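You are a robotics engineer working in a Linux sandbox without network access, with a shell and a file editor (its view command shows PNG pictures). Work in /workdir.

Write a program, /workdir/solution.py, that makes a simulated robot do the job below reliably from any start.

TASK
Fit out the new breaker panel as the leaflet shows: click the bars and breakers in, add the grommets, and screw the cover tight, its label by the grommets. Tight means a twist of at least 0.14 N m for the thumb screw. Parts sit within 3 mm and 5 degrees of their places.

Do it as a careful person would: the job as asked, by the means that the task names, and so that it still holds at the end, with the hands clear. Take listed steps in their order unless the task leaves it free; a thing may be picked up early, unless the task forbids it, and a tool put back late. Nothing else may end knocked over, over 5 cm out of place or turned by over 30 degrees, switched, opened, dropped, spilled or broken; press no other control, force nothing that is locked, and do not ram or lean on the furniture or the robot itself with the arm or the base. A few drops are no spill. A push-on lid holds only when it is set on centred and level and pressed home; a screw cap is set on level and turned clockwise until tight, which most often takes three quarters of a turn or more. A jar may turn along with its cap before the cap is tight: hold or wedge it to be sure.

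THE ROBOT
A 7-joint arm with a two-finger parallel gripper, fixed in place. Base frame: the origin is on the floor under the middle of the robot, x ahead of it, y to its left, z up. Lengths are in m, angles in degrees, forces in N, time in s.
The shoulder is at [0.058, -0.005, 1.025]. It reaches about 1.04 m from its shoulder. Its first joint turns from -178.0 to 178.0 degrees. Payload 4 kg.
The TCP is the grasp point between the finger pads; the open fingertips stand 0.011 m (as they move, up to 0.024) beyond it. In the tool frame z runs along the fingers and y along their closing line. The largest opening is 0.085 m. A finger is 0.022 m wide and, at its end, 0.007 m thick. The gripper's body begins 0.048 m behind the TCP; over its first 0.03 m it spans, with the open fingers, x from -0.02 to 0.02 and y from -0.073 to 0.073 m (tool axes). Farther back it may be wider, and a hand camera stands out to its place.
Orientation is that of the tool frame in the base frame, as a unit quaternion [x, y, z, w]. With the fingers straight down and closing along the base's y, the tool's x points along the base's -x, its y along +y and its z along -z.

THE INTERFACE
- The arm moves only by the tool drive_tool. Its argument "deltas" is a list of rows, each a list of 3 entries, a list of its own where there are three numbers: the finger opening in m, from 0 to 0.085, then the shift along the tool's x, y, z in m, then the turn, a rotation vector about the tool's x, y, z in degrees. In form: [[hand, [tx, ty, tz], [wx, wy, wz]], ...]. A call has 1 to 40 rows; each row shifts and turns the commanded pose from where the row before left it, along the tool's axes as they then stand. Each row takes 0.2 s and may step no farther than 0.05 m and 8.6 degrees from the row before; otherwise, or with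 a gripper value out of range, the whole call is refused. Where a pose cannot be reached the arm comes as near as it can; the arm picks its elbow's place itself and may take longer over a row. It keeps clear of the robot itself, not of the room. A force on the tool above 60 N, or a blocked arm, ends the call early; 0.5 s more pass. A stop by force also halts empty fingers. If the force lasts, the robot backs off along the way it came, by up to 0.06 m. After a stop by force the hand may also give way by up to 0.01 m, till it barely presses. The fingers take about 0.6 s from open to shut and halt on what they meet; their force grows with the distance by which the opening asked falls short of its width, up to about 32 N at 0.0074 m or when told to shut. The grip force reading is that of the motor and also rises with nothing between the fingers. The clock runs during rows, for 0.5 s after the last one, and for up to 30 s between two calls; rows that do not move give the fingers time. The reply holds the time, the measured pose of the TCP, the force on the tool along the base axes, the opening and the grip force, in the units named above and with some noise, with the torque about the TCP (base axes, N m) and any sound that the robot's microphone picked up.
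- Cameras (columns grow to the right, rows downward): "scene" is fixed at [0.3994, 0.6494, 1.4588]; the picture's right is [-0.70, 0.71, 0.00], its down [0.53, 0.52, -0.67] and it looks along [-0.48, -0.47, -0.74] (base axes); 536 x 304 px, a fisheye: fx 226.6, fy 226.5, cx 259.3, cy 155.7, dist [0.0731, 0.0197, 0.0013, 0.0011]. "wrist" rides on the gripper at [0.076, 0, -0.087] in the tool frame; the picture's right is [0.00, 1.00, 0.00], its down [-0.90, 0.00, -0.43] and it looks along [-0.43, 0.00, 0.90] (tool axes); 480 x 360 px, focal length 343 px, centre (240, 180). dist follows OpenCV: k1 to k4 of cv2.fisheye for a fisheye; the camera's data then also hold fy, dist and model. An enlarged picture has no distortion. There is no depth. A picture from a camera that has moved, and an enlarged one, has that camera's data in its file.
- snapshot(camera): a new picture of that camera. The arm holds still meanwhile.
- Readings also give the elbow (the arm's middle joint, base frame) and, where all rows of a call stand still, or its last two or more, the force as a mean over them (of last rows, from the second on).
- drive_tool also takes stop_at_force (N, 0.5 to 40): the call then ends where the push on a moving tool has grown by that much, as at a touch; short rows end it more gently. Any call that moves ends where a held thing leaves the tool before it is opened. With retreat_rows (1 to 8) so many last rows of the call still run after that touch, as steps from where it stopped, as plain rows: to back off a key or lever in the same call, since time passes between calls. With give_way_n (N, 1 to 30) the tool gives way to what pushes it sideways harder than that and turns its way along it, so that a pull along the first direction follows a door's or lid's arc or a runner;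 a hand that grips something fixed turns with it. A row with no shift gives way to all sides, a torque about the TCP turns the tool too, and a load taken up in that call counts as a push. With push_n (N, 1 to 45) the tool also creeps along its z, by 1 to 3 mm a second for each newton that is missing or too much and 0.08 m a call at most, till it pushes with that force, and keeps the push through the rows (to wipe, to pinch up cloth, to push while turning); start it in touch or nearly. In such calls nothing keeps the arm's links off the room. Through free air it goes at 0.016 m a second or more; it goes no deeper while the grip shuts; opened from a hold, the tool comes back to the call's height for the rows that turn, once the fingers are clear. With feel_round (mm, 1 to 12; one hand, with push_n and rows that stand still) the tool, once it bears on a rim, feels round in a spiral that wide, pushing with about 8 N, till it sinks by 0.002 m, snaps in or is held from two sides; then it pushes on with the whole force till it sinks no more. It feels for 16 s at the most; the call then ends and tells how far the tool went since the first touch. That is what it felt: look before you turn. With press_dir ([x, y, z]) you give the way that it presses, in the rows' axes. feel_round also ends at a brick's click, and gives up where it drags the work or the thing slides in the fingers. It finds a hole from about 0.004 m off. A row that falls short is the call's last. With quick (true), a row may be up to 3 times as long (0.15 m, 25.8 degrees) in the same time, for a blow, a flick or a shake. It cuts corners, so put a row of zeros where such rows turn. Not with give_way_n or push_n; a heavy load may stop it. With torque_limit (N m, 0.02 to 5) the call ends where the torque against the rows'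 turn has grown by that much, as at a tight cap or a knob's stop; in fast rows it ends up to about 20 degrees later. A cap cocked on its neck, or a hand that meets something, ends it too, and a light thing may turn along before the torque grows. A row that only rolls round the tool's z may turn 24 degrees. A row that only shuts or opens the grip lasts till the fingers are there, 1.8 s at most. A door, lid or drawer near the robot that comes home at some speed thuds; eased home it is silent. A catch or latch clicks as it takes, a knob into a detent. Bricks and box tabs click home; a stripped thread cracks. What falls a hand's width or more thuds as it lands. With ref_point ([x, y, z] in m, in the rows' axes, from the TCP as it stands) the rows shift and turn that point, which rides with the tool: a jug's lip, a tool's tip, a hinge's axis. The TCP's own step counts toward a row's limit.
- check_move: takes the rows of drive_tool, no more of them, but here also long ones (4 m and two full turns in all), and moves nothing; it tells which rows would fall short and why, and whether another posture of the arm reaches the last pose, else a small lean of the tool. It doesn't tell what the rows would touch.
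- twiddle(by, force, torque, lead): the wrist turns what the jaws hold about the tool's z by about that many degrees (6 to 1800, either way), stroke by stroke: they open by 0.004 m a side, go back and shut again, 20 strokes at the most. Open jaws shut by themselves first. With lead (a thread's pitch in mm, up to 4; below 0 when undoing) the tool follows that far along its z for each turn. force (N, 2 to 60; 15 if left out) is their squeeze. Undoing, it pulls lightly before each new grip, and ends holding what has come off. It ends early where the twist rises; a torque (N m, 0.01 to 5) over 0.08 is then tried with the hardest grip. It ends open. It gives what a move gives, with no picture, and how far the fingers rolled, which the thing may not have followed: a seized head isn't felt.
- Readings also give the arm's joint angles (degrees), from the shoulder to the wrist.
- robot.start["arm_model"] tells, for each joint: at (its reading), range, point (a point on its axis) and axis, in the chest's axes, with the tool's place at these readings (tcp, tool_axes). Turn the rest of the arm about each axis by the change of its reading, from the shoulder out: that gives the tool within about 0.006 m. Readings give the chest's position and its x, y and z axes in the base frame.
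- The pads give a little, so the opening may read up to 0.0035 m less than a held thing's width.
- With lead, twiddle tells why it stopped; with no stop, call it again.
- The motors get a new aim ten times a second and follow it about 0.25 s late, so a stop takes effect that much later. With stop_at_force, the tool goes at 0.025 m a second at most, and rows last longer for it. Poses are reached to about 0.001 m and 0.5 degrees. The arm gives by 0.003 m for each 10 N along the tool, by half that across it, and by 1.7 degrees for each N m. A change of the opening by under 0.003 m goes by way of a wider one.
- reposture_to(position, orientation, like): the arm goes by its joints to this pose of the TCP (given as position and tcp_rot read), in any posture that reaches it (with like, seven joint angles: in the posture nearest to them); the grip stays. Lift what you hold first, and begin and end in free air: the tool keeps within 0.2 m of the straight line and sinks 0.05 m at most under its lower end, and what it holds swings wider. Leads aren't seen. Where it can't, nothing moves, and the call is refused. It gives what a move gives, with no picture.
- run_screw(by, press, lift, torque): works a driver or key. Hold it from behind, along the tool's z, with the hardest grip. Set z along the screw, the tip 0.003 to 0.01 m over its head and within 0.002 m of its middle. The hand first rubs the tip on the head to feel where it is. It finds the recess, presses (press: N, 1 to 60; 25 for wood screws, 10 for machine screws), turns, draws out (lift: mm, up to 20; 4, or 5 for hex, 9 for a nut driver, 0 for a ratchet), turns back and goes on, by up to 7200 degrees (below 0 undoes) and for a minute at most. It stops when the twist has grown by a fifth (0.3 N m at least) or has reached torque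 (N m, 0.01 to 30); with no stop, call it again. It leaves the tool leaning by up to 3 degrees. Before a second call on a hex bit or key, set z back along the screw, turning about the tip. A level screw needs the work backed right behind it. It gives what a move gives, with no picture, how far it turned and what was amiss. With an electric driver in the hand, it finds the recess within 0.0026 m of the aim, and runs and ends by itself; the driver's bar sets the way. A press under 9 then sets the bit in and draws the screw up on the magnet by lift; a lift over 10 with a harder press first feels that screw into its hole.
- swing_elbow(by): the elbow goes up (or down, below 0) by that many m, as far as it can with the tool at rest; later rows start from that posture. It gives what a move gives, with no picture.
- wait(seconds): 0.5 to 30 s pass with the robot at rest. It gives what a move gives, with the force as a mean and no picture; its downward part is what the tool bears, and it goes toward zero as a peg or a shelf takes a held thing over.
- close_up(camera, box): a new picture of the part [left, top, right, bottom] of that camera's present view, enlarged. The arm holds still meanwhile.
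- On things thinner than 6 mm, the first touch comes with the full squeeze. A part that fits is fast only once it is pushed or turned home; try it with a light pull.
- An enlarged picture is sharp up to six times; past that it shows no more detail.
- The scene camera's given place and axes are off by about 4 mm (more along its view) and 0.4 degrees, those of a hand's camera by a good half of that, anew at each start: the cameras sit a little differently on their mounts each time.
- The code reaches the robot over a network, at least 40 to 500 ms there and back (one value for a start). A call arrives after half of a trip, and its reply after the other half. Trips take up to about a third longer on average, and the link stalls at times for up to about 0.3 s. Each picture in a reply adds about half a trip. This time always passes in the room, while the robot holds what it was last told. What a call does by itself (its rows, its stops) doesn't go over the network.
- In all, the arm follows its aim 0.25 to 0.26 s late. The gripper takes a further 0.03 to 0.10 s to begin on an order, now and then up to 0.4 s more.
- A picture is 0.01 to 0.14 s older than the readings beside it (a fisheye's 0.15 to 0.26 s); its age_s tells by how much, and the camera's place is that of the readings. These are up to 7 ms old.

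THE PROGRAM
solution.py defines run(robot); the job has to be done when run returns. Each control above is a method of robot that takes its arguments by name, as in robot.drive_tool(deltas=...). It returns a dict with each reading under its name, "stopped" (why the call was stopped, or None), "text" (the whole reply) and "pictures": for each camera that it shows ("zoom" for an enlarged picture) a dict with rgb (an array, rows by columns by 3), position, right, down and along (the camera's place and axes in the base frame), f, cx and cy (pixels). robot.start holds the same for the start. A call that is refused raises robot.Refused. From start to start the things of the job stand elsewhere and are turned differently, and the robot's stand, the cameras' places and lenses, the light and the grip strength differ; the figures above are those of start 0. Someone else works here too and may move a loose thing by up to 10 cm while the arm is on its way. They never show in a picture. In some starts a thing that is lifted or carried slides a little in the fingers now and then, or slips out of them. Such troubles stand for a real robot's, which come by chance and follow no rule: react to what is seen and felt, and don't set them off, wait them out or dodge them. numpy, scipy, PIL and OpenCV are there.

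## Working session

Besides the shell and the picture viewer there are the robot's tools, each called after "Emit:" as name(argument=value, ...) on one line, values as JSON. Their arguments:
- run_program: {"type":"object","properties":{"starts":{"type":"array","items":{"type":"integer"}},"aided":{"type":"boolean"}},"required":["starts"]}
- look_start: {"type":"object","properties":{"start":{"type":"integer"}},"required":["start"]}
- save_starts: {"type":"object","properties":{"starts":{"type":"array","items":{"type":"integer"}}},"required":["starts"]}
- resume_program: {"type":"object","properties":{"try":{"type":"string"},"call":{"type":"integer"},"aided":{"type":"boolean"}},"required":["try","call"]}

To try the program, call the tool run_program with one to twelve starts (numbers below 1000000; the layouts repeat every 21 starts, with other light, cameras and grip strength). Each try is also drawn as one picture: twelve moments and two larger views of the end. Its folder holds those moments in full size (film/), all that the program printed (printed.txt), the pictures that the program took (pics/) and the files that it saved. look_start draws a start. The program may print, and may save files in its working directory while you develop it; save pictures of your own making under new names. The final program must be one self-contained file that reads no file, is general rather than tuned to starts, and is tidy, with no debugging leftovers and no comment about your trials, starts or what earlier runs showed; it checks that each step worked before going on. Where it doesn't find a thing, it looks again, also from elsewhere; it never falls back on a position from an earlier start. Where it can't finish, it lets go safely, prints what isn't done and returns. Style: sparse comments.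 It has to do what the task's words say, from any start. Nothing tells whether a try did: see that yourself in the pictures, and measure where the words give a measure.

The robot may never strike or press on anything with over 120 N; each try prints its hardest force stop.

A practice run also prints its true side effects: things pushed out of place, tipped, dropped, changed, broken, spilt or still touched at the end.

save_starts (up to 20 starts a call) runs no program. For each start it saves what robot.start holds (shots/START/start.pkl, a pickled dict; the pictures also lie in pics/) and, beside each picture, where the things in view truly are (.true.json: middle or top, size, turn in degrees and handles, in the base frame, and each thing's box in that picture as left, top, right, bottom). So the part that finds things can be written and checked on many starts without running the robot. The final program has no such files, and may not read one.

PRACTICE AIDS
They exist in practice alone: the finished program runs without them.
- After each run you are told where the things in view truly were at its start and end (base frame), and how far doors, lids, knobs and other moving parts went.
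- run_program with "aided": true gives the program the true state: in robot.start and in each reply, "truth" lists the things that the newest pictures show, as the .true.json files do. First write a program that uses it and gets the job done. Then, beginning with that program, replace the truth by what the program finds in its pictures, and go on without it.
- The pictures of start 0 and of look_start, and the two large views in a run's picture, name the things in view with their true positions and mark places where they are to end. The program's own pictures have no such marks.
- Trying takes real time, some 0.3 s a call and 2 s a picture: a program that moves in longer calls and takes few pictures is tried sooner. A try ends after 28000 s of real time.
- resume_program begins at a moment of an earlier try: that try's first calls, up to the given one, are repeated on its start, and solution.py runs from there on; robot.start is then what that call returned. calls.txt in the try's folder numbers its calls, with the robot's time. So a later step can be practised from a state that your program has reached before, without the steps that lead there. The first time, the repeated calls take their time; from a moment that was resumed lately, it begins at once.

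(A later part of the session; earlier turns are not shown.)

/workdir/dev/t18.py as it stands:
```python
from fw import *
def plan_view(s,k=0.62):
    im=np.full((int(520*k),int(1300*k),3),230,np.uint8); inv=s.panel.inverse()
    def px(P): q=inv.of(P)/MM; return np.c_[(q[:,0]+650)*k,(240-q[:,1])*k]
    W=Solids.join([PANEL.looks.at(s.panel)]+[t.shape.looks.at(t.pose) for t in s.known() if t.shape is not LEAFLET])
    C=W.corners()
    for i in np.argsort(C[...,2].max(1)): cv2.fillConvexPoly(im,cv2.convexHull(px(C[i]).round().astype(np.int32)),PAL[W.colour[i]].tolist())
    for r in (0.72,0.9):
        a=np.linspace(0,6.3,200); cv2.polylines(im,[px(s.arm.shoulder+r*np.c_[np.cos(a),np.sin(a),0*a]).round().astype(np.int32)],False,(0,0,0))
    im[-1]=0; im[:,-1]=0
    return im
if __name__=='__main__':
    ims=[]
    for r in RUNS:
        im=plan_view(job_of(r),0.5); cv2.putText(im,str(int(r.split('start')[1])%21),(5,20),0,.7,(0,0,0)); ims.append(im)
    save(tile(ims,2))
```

```bash
cd /workdir; ls runs | tail -20; ls runs/016* ; cat dev/lg.sh dev/fw.py dev/t20.py dev/sub.py; ls my | head -60
```

```text
012_start24
012_start25
012_start26
012_start28
012_start30
012_start31
012_start32
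012_start35
012_start40
013_start0
013_start44
014_start0
014_start1
014_start26
014_start44
015_start1
016_start0
016_start1
016_start10
016_start5
runs/016_start0:
calls.txt
film
film.png
keep.pkl
log.txt
notes.pkl
pics
printed.txt
solution.py
start.pkl
state_16a.pkl
state_survey.pkl

runs/016_start1:
calls.txt
film
film.png
keep.pkl
log.txt
notes.pkl
pics
printed.txt
solution.py
start.pkl
state_16a.pkl
state_survey.pkl

runs/016_start10:
calls.txt
film
film.png
keep.pkl
log.txt
notes.pkl
pics
printed.txt
solution.py
start.pkl
state_15.pkl
state_survey.pkl

runs/016_start5:
calls.txt
film
film.png
keep.pkl
log.txt
notes.pkl
pics
printed.txt
solution.py
start.pkl
state_15.pkl
state_16a.pkl
state_survey.pkl
#!/bin/bash
grep -v " stock\|CHECKP\| carry True\|panel fit\|File \|\^\^\|~~" /workdir/runs/$1/log.txt | sed 's/stopped in row [0-9]*: //; s/; the comm.*//; s/the force on the tool.*/F/; s/ cost / c/; s/0.000115/0/g; s/ breaker//; s/-0\.000/0/g; s/0\.000/0/g; s/\(\.[0-9]\)00/\1/g' | cut -c1-170
import glob, json, pickle, time, sys
SRC=''.join(open(f).read() for f in sorted(glob.glob('/workdir/src/*.py')))
open('/tmp/src_all.py','w').write(SRC); exec(compile(SRC,'/tmp/src_all.py','exec'))
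from PIL import Image
def loadpic(f):
    d=json.load(open(f[:-4]+'.json')); d['rgb']=np.array(Image.open(f).convert('RGB')); return d
def save(im,f='my/m.png'): Image.fromarray(np.asarray(im).astype(np.uint8)).save('/workdir/'+f)
def tile(ims,cols):
    h=max(i.shape[0] for i in ims); w=max(i.shape[1] for i in ims); W=np.zeros((h*((len(ims)+cols-1)//cols),w*cols,3),np.uint8)
    for k,i in enumerate(ims): W[k//cols*h:k//cols*h+i.shape[0],k%cols*w:k%cols*w+i.shape[1]]=i
    return W
class FakeArm:
    def __init__(s): s.mount=Pose(); s.tone=TABLE_TONE; s.width=0.085; s.lens=Pose([0.076,0,-0.0876],np.array([[0,1,0],[-0.9028,0,-0.43],[-0.43,0,0.9028]]).T)
    def view(s,pic,width=0.085):
        if isinstance(pic,str): pic=loadpic(pic)
        s.pose=s.reading=camera_pose(pic)*s.lens.inverse(); s.bias=EYE; s.width=width; return View(pic,s)
def draw(view,items,k=2,im=None):
    if im is None: im=cv2.resize(view.rgb,None,fx=k,fy=k,interpolation=cv2.INTER_CUBIC)
    for shape,pose,*c in items:
        rows=view.outline(shape,pose)
        for (u,v) in view.project(pose.of(rows[:,:3]))[0]:
            cv2.circle(im,(int(round((u+.5)*k-.5)),int(round((v+.5)*k-.5))),1 if k>1.5 else 0,c[0] if c else (255,0,255),-1)
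    return im
PAL=np.array([(200,160,110),(255,240,190),(130,130,140),(0,0,0),(255,0,0),(0,0,255),(255,255,0),(0,170,0),(255,255,255),(190,130,0),(150,220,255),(255,0,255)],np.uint8)
RUNS=sorted(glob.glob('/workdir/runs/011_start*')+glob.glob('/workdir/runs/012_start*'))
def loadrun(r):
    a=FakeArm(); fs=sorted(glob.glob(r+'/pics/*_wrist.png'))[1:]
    c=pickle.load(open(r+'/cal.pkl','rb')); a.mount=Pose(*c['mount'])
    vs=[a.view(f) for f in fs[-13:]]
    a.tone=np.median([v.tone for v in vs[:6]],0); vs=[a.view(f) for f in fs[-13:]]
    return a,vs,Pose(*c['panel'])
SHAPES={s.name:s for s in list(globals().values()) if isinstance(s,Shape)}
def loaditems(r): return [(SHAPES[n],Pose(p,R)) for n,p,R in pickle.load(open(r+'/items.pkl','rb'))]
np.set_printoptions(suppress=True,linewidth=250,precision=2)
def fmt(a):
    if isinstance(a,(float,np.floating)): return '%.3g'%a
    if isinstance(a,np.ndarray): return '['+' '.join('%.*f'%(1 if np.abs(a).max()>1.01 else 3,x) for x in a.ravel())+']'
    if isinstance(a,list): return '['+' '.join(map(fmt,a))+']'
    return str(a)
QUIET=[0]
def log(*a):
    if not QUIET[0]: print(*map(fmt,a))
def keep(*a): pass
note=keep
class Dummy:
    Refused=KeyError
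    def __init__(s,n): s.start=pickle.load(open(f'/workdir/shots/{n}/start.pkl','rb'))
def job_of(r):
    n=int(r.split('start')[1])%21; s=Fitter(Dummy(n)); items=loaditems(r); s.panel=items[0][1]; s.table=s.panel.p[2]-0.0004; s.surveyed=True
    for sh,p in items[1:]: next(t for t in s.things if t.shape is sh and t.pose is None).pose=p
    return s
def picfiles(r):
    calls=[l.split() for l in open(r+'/calls.txt') if l.split()[0].isdigit()]
    calls=[int(c[0]) for c in calls if c[3] in ('snapshot','close_up')]
    fs=sorted([f for f in glob.glob(r+'/pics/*.png') if not f.split('/')[-1].startswith('000')],key=lambda f:int(f.split('/')[-1].split('_')[0]))
    return dict(zip(calls[len(calls)-len(fs):],fs))
def keeps(r):
    out=[]; f=open(r+'/keep.pkl','rb'); pf=picfiles(r)
    while True:
        try: d=pickle.load(f)
        except EOFError: return out
        d['run']=r; d['file']=pf.get(d['call']); out.append(d)
def job_from(d,n=None):
    s=Fitter(Dummy(0)); a=s.arm
    s.panel,s.table,a.mount,a.tone,a.opening,a.width,s.surveyed=Pose(*d['panel']),d['table'],Pose(*d['mount']),d['tone'],d['opening'],d['width'],True
    a.shoulder,a.upper,a.fore,a.wrist=d['arm']; a.lens=Pose(*d['lens']); a.reading=Pose(*d['tool']); a.bias=d.get('bias',EYE); a.aim=a.pose
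    for t,(n,p,placed) in zip(sorted(s.things,key=lambda t:t.shape.name),sorted(d['things'],key=lambda t:t[0])): t.pose,t.placed=p and Pose(*p),placed
    return s
def view_of(d,s=None):
    s=s or job_from(d); return View(loadpic(d['file']),s.arm)
def ortho2(view,pose,origin,u,v,ulim,vlim,k=8):
    U,V=np.meshgrid(np.arange(ulim[0],ulim[1],1/k),np.arange(vlim[1],vlim[0],-1/k))
    P=(np.array(origin)+U[...,None]*np.array(u)+V[...,None]*np.array(v))*MM
    px=view.project(pose.of(P.reshape(-1,3)))[0].reshape(U.shape+(2,)).astype(np.float32)
    im=cv2.remap(view.rgb,px,None,cv2.INTER_CUBIC)
    for x in range(int(np.ceil(ulim[0]/5)*5),int(ulim[1]),5):
        cv2.line(im,(int((x-ulim[0])*k),0),(int((x-ulim[0])*k),10 if x%10==0 else 5),(255,0,255))
        if x%10==0: cv2.putText(im,str(x),(int((x-ulim[0])*k)+2,18),0,.35,(255,0,255))
    for y in range(int(np.ceil(vlim[0]/5)*5),int(vlim[1]),5):
        cv2.line(im,(0,int((vlim[1]-y)*k)),(10,int((vlim[1]-y)*k)),(255,0,255)); cv2.putText(im,str(y),(12,int((vlim[1]-y)*k)+3),0,.35,(255,0,255))
    return im
from t18 import *
import os
t=time.time(); g=grips_of(COVER); print(len(g.cost),time.time()-t)
def lay(n): return job_from(pickle.load(open(f'/workdir/my/lay_{n}.pkl','rb')))
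LAYS=[0,1,2,3,4,5,7,9,10,11,14,19]
def plan_all(s,which):
    for k,seat in enumerate(leaflet_seats()):
        t=time.time(); goal=s.panel*Pose(seat.spot); hover = s.panel.R @ [seat.aside, 0, seat.entry + 0.012]
        th=[t for t in s.things if t.shape is seat.shape and not t.placed and t.pose]
        if not th: continue
        th=min(th,key=lambda t:np.linalg.norm(t.middle-goal.p))
        for _ in range(4*(k in which)):
            m=s.plan(th,goal,hover,47,0.085 if seat.aside else 0.045)
            if m is None: print('NONE',th.shape.name); break
            th.pose=m.target
            if m.final: break
            th.pose=th.shape.levelled(m.target.raised(-0.008*(th.shape is COVER)),s.table)
        th.pose,th.placed=goal,True
        if time.time()-t>5: print('   %.1fs'%(time.time()-t))
if __name__=='__main__':
    for n in LAYS[int(sys.argv[1])::2]:
        print('LAYOUT',n); plan_all(lay(n),eval(sys.argv[2]))
import glob
def sub(f,a,b,n=1):
    f=glob.glob('/workdir/src/'+f+'_*.py')[0] if len(f)==1 else f
    s=open(f).read(); assert s.count(a)>=1,(f,a); open(f,'w').write(s.replace(a,b) if n==0 else s.replace(a,b,n))
def cut(f,a,b,new=''):
    f=glob.glob('/workdir/src/'+f+'_*.py')[0] if len(f)==1 else f
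    s=open(f).read(); i=s.index(a); j=s.index(b,i+1) if b else len(s); open(f,'w').write(s[:i]+new+s[j:])
H2.npy
cal2.npz
lay_0.pkl
lay_1.pkl
lay_10.pkl
lay_11.pkl
lay_14.pkl
lay_19.pkl
lay_2.pkl
lay_3.pkl
lay_4.pkl
lay_5.pkl
lay_7.pkl
lay_9.pkl
m.png
scenes0.png
scenes1.png
wrists.png
```

View /workdir/start0/pics/000_scene.png

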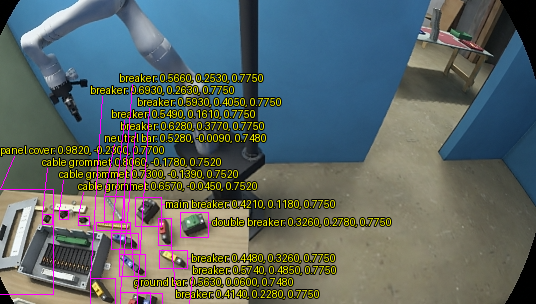

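```bash
cd /workdir; dev/lg.sh 016_start5 | head -150 | cut -c1-190 | awk 'NR<60 || NR>105'
```

```text
14 31/4 calibrated 0.876 [0.665 0.169 0.740] -45 [2.9 1.8 -1.5] [-0.039 -0.033 0.002] [-0.055 -0.125 0.025]
33 83/34 cover 0.93 [845.4 -95.7 758.5] [845.2 -95.5 759.1] [0 -0.001 1.0]
33 83/37 move cover final c1.23 w 0.006 hold [-4.3 55.0 29.9] [0.259 0 -0.966] lean 15 15
35 88/37  inspect cover 0.835 0.921 0.678 [1.8 1.6 0.5] [0.306 0.261 0.126]
40 94/37  grip True 7.9 [-0.077 -0.553 -0.169] [0.7 -1.4 0.1]
43 100/38  in hand cover [0.487 0.432 0.403 0.705] [-2.6 -0.2 10.1] [0.803 -0.179 0.026]
50 108/38  lower [0.4 0.1 -4.7] [-0.2 -0.1 -2.7]  F
54 113/38  verify 0.842 0.684 0.662 [0.0 2.5 0.6] [0.309 -0.235 0.317]
55 114/40 move thumb screw final c0.207 w 0.019 hold [-5.0 0.0 41.3] [0 0 -1.0] lean 0 0
57 119/40  inspect thumb screw 0.807 0.41 0.438 [0.315 0.573 -0.590] [1.9 -0.3 0.5]
63 126/40  grip True 18.7 [0.094 0.320 -0.594] [-0.010 -0.290 -0.290]
66 131/41  in hand thumb screw [0.775 0.546 0.586 0.622] [-0.630 0 -0.379] [0 0.133 0]
72 138/41  lower [-0.3 -0.3 8.7] [-0.1 -0.5 1.0]  F
80 145/41  lower [1.3 -0.7 8.7] [-0.3 0.1 0.2]  F
84 149/41  lower [-0.9 0.2 8.7] [-0.1 0.2 0.2]  F
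92 157/41  lower [-0.568 0.268 0.363] [0.3 -0.6 0.7]  F
96 161/41  verify 0.766 0.0381 0.477 [-0.358 -0.673 -0.429] [0.308 -0.049 -0.001]
97 162/43  strokes 245 [5.0 0.0 39.3] [0 0 -1.0] 8.34e-19
100 169/43   shut 18.8 [-1.3 -0.9 0.6] 0.0224 [-0.123 -0.090 -0.245]
101 176/43   stroke 245 18.8 [-2.1 2.5 0.1] [0.030 -0.020 0.010] 0.0269 [-0.259 0.590 -0.745]  
106 187/43   shut 18.9 [-0.010 0.020 0.030] -0.03 [-0.223 0.010 -0.345]
107 193/43   stroke 491 18.9 [-3.4 0.4 0.1] [0.020 0.020 0] 0.0152 [0.235 0.496 -0.545]  
111 203/43   shut 18.7 [-0.7 -0.220 0.170] -0.0137 [-0.023 0.010 0.055]
112 210/43   stroke 736 18.7 [-2.1 2.5 -0.6] [0.140 0.070 -0.030] -0.0119 [0.241 0.590 -0.445]  
116 220/43   shut 18.8 [-0.190 0.480 0.020] 0156 [-0.023 -0.390 0.255]
117 226/43   stroke 981 18.8 [-0.7 2.1 0.2] [-0.020 -0.050 -0.030] -0.019 [0.257 0.774 -0.345]  
122 237/43   shut 18.6 [-0.530 -0.310 0.460] 0.00666 [0.177 -0.490 -0.145]
123 244/43   stroke 1.23e+03 18.6 [-1.4 2.7 0.5] [0.030 -0.040 0.020] 0.0363 [0.257 0.774 -0.645]  
127 254/43   shut 18.6 [-0.810 -0.430 0.840] -0.0247 [0.077 -0.190 0.555]
128 260/43   stroke 1.47e+03 18.6 [-0.9 2.5 0.6] [0.010 0 -0.060] -0.0469 [0.151 0.780 -0.245]  
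133 271/43   shut 18.8 [0.080 0.4 0] -0.029 [-0.123 0.010 -0.445]
134 278/43   stroke 1.72e+03 18.8 [-2.1 2.4 -0.6] [-0.040 -0.020 0.020] 0.0363 [-0.243 0.474 -0.745]  
139 288/43   shut 18.8 [-0.230 -0.010 0.5] 0.0189 [0.077 0.010 0.255]
140 295/43   stroke 1.96e+03 18.8 [-1.9 2.4 -0.2] [0.030 -0.010 -0.020] -0.00381 [-0.065 0.596 -0.445]  
145 306/43   shut 18.8 [-0.650 -0.140 0.040] -0.013 [-0.123 0.410 -0.345]
146 313/43   stroke 2.21e+03 18.8 [-1.8 0.9 -0.4] [-0.040 0.030 0.050] 0.0606 [0.041 0.590 -0.945]  
150 323/43   shut 18.8 [-1.2 -0.3 0.3] -0.00709 [-0.023 -0.590 0.355]
151 328/43   stroke 2.3e+03 18.8 [-0.8 -0.2 -0.3] [-0.040 -0.020 -0.030] -0.0298 [0.839 0.876 -0.845] the torque grew by the amount asked
155 334/43   shut 18.9 [0.680 0.530 -0.230] 0.00415 [-0.023 -0.090 -0.745]
156 339/43   stroke 2.39e+03 18.9 [-0.8 0.4 -0.2] [-0.130 -0.070 -0.040] -0.0426 [0.6 0.6 -1.1] the torque grew by the amount asked
159 344/43   shut 18.8 [-0.630 -0.130 0.190] 0.0268 [0.077 0.010 0.755]
160 348/43   stroke 2.45e+03 18.8 [1.0 0.7 0] [-0.070 -0.040 -0.040] -0.0396 [-0.3 0.3 -1.0] the torque grew by the amount asked
165 355/43   shut 19 [-0.210 -0.270 0.320] 0.0186 [-0.023 0.410 0.355]
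166 359/43   stroke 2.53e+03 19 [0.2 0.6 0.9] [0 0.020 0] -0.00205 [0.092 0.621 -0.945] the torque grew by the amount asked
170 364/43   shut 18.9 [-0.540 0.230 0.360] 0.00774 [0.177 -0.290 -0.445]
171 376/43   stroke 2.77e+03 18.9 [-1.1 0.5 -0.6] [-0.050 -0.050 -0.080] -0.0736 [0.306 0.442 -0.845] the torque grew by the amount asked
173 384/43 Traceback (most recent call last):
    s.tighten(th); checkpoint(s,str(k))
    raise Failure('a thumb screw does not come tight')
<run_path>.Failure: a thumb screw does not come tight
```

```bash
cd /workdir; dev/lg.sh 016_start10 | head -70 | cut -c1-170; cat runs/016_start5/printed.txt | tail -20; tail -5 runs/016_start5/calls.txt | cut -c1-300
```

```text
14 33/4 calibrated 0.891 [0.491 -0.350 0.741] -90.1 [-0.396 -0.744 -0.622] [0.306 -0.056 -0.020] [-0.046 -0.040 -0.071]
33 88/34 cover 0.927 [449.9 -732.1 759.0] [449.9 -732.1 759.3] [0.002 0.002 1.0]
33 88/37 move cover final c2.07 w 0.006 hold [-12.0 55.0 29.6] [0.609 0 -0.793] lean 37.6 37.5
35 96/37  inspect cover 0.888 0.817 0.641 [-1.5 0.0 0.4] [-0.153 0.054 -0.001]
39 102/38  grip True 7.9 [0.223 0.197 -0.036] [-0.2 -1.2 0.6]
43 114/38  in hand cover [0.397 0.65 0.501 0.604] [2.0 0.1 2.9] [-0.361 -0.093 -0.129]
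47 120/38  lower [0.8 -0.0 -1.9] [0.2 1.0 -2.4]  F
51 124/39  verify 0.783 0.452 0.55 [-0.0 1.6 -1.2] [0.114 -0.686 0.382]
52 125/39 move thumb screw final c0.54 w 0.019 hold [0.8 0.2 43.5] [-0.250 -0.067 -0.966] lean 15 15
54 130/40  inspect thumb screw 0.747 0.884 0.468 [-0.468 -0.147 -0.434] [0 0 0.214]
59 137/40  grip True 18.7 [0.201 -0.306 0.765] [0.210 -0.370 0.420]
62 142/40  in hand thumb screw [0.815 0.844 0.526 0.613] [-1.6 -0.0 2.2] [0 0.170 0]
69 150/40  lower [0.2 -0.2 5.7] [0.2 0.5 -0.2]  F
77 159/40  lower [-0.2 0.7 5.7] [0.4 -0.1 -0.2]  F
82 165/40  lower [-1.6 -0.3 5.7] [0.2 0.1 0.5]  F
88 172/40  lower [0.2 1.6 2.8] [-0.3 -0.3 1.0]  F
96 181/40  lower [0.4 -1.1 5.5] [-0.3 0.6 1.1]  F
104 190/40  lower [1.9 0.6 5.6] [0.3 0.2 0.1]  F
112 198/40  lower [-1.5 -1.0 5.7] [0.0 0.3 1.2]  F
120 207/41  lower [0.7 -2.2 5.7] [-1.0 0.4 0.7]  F
128 216/41  lower [-0.7 1.6 2.6] [0.3 -0.2 0.8]  F
136 225/41  lower [2.3 0.5 5.7] [0 0.3 0.7]  F
144 234/41  lower [-1.8 0.9 2.6] [0.1 -0.7 0.3]  F
145 235/41 Traceback (most recent call last):
    th=s.install(seats[k]); checkpoint(s,f'{k}a')
    self.insert(seat, move.target)
    raise Failure(f'the {thing.shape.name} does not go in')
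<run_path>.Failure: the thumb screw does not go in

failed a thumb screw does not come tight
169 363.6 s drive_tool
170 364.5 s drive_tool
171 376.5 s drive_tool
172 377.5 s drive_tool
173 384.4 s drive_tool
```

```bash
cd /workdir; grep -H "DROP\|MISHAP" runs/01[3-6]*/log.txt | cut -c1-170; echo; grep -h " lower" runs/014_start1/log.txt | sed 's/stopped in row.*//' | cut -c1-100 | head -70; cat dev/t18.py | head -30
```

```text
runs/013_start0/log.txt:39 103/43  DROP neutral bar [-210.1 -146.5 114.8] 0
runs/013_start0/log.txt:40 105/43 MISHAP the neutral bar slipped out of the fingers
runs/013_start0/log.txt:120 282/95 MISHAP the ground bar is not where it was
runs/013_start0/log.txt:131 312/110 MISHAP the ground bar is not where it was
runs/013_start0/log.txt:142 341/126 MISHAP the ground bar is not where it was
runs/013_start0/log.txt:153 373/144 MISHAP the ground bar is not where it was
runs/013_start0/log.txt:164 405/162 MISHAP the ground bar is not where it was
runs/013_start0/log.txt:175 437/180 MISHAP the ground bar is not where it was
runs/013_start0/log.txt:186 468/198 MISHAP the ground bar is not where it was
runs/013_start0/log.txt:197 500/217 MISHAP the ground bar is not where it was
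runs/013_start0/log.txt:208 531/235 MISHAP the ground bar is not where it was
runs/013_start0/log.txt:219 563/253 MISHAP the ground bar is not where it was
runs/013_start0/log.txt:230 594/272 MISHAP the ground bar is not where it was
runs/013_start44/log.txt:140 341/63 MISHAP the ground bar is not where it was
runs/013_start44/log.txt:151 372/74 MISHAP the ground bar is not where it was
runs/013_start44/log.txt:162 405/87 MISHAP the ground bar is not where it was
runs/013_start44/log.txt:173 437/100 MISHAP the ground bar is not where it was
runs/013_start44/log.txt:184 469/113 MISHAP the ground bar is not where it was
runs/013_start44/log.txt:195 502/126 MISHAP the ground bar is not where it was
runs/013_start44/log.txt:206 534/140 MISHAP the ground bar is not where it was
runs/013_start44/log.txt:217 566/153 MISHAP the ground bar is not where it was
runs/013_start44/log.txt:228 599/167 MISHAP the ground bar is not where it was
runs/013_start44/log.txt:239 632/180 MISHAP the ground bar is not where it was
runs/013_start44/log.txt:250 665/193 MISHAP the ground bar is not where it was
runs/014_start0/log.txt:76 157/44  DROP main breaker [-243.8 -169.6 124.8] 0.0327
runs/014_start0/log.txt:77 159/44 MISHAP the main breaker slipped out of the fingers
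runs/014_start0/log.txt:192 355/73  DROP yellow breaker [-99.4 -49.1 136.8] 0.0327
runs/014_start0/log.txt:193 356/73 MISHAP the yellow breaker slipped out of the fingers
runs/014_start0/log.txt:277 525/120 MISHAP the blue breaker is not where it was
runs/014_start0/log.txt:323 598/137 MISHAP there is no way to the yellow breaker
runs/014_start0/log.txt:323 598/143 MISHAP there is no way to the yellow breaker
runs/014_start0/log.txt:323 598/148 MISHAP there is no way to the yellow breaker
runs/014_start0/log.txt:323 598/152 MISHAP there is no way to the yellow breaker
runs/014_start0/log.txt:323 598/156 MISHAP there is no way to the yellow breaker
runs/014_start0/log.txt:323 598/159 MISHAP there is no way to the yellow breaker
runs/014_start0/log.txt:323 598/163 MISHAP there is no way to the yellow breaker
runs/014_start0/log.txt:323 598/166 MISHAP there is no way to the yellow breaker
runs/014_start0/log.txt:323 598/169 MISHAP there is no way to the yellow breaker
runs/014_start0/log.txt:323 598/173 MISHAP there is no way to the yellow breaker
runs/014_start0/log.txt:323 598/176 MISHAP there is no way to the yellow breaker
runs/014_start0/log.txt:323 598/180 MISHAP there is no way to the yellow breaker
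runs/015_start1/log.txt:472 907/4 MISHAP there is no way to the cover
runs/015_start1/log.txt:475 911/5 MISHAP there is no way to the cover
runs/015_start1/log.txt:478 916/5 MISHAP there is no way to the cover
runs/015_start1/log.txt:481 920/6 MISHAP there is no way to the cover
runs/015_start1/log.txt:484 925/6 MISHAP there is no way to the cover
runs/015_start1/log.txt:487 930/6 MISHAP there is no way to the cover
runs/015_start1/log.txt:490 935/7 MISHAP there is no way to the cover
runs/015_start1/log.txt:493 940/7 MISHAP there is no way to the cover
runs/015_start1/log.txt:496 944/7 MISHAP there is no way to the cover
runs/015_start1/log.txt:499 949/8 MISHAP there is no way to the cover
runs/015_start1/log.txt:502 953/8 MISHAP there is no way to the cover
runs/015_start1/log.txt:505 958/9 MISHAP there is no way to the cover

47 130/36  lower [0.226 -0.590 -0.202] [-0.2 -1.7 -0.1] snap 
69 168/39  lower [-0.5 -0.3 2.5] [-1.0 2.4 -1.1]  
72 172/39  lower [1.5 -0.5 3.4] [0.9 0.5 -2.3]  
78 181/39  lower [-1.3 -0.7 -0.6] [-0.8 1.3 -3.2] snap 
100 221/42  lower [0.5 0.2 2.0] [-1.0 1.1 -1.1]  
101 223/42  lower [-0.8 -0.3 -3.2] [-8.6 10.3 17.4] snap 
121 265/47  lower [-0.7 -0.1 4.6] [-0.7 1.1 -1.4]  
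125 272/47  lower [0.4 0.8 5.5] [-0.200 0.400 -0.200]  
133 283/47  lower [-2.1 -0.7 -0.2] [-0.1 -0.4 -1.7] snap 
155 328/52  lower [0.3 0.4 5.5] [0.000 -0.100 -0.100]  
163 340/52  lower [0.8 0.4 5.5] [-0.800 0.100 0.200]  
171 352/52  lower [0.4 0.0 5.7] [-0.5 -0.5 1.7]  
178 362/52  lower [0.4 2.0 6.0] [-0.400 0.200 -0.300]  
186 373/52  lower [0.9 -1.6 5.5] [-0.600 -0.200 0.500]  
189 378/52  lower [0.9 0.4 5.7] [0.200 0.200 -0.400]  
197 389/52  lower [-1.9 -0.8 -0.5] [-1.5 3.9 10.0] snap 
218 430/56  lower [-0.1 -0.6 -3.0] [-2.6 2.4 7.3] snap 
241 474/61  lower [0.3 -0.9 -3.1] [-2.4 -0.3 7.1] snap 
264 520/64  lower [0.3 -1.1 -0.2] [-6.3 4.2 10.1] snap 
286 565/67  lower [-1.3 -1.1 -0.5] [-0.400 -0.500 -0.200] snap 
305 602/70  lower [-1.1 -1.2 -0.4] [-4.6 4.4 10.1] snap 
326 646/74  lower [-0.4 -0.4 3.8] [-0.9 -0.9 -1.4]  
334 658/74  lower [0.2 -0.7 4.3] [-1.3 1.6 -1.2]  
340 667/74  lower [-1.3 -1.0 -0.5] [-4.3 4.4 8.9] snap 
358 707/77  lower [-0.0 -1.4 -0.3] [-3.6 1.4 7.6] snap 
374 740/79  lower [0.9 -0.4 23.4] [0.4 -0.3 1.3]  
378 746/79  lower [1.0 -0.1 23.4] [-1.1 -0.8 0.1]  
382 753/79  lower [-1.4 -0.2 -0.4] [0.8 -0.2 1.7]  
399 788/82  lower [-0.201 0.190 -0.015] [-0.800 0.200 0.200]  
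419 824/83  lower [-0.238 -0.425 -0.500] [0.0 0.7 1.5]  
436 855/86  lower [0.785 0.941 -0.036] [-0.300 0.700 0.500]  
452 884/87  lower [-0.2 -0.7 21.3] [-1.9 1.2 0.0]  
460 896/88  lower [-0.018 -0.693 -0.600] [0.000 0.800 1.000]  
from fw import *
def plan_view(s,k=0.62):
    im=np.full((int(520*k),int(1300*k),3),230,np.uint8); inv=s.panel.inverse()
    def px(P): q=inv.of(P)/MM; return np.c_[(q[:,0]+650)*k,(240-q[:,1])*k]
    W=Solids.join([PANEL.looks.at(s.panel)]+[t.shape.looks.at(t.pose) for t in s.known() if t.shape is not LEAFLET])
    C=W.corners()
    for i in np.argsort(C[...,2].max(1)): cv2.fillConvexPoly(im,cv2.convexHull(px(C[i]).round().astype(np.int32)),PAL[W.colour[i]].tolist())
    for r in (0.72,0.9):
        a=np.linspace(0,6.3,200); cv2.polylines(im,[px(s.arm.shoulder+r*np.c_[np.cos(a),np.sin(a),0*a]).round().astype(np.int32)],False,(0,0,0))
    im[-1]=0; im[:,-1]=0
    return im
if __name__=='__main__':
    ims=[]
    for r in RUNS:
        im=plan_view(job_of(r),0.5); cv2.putText(im,str(int(r.split('start')[1])%21),(5,20),0,.7,(0,0,0)); ims.append(im)
    save(tile(ims,2))
```

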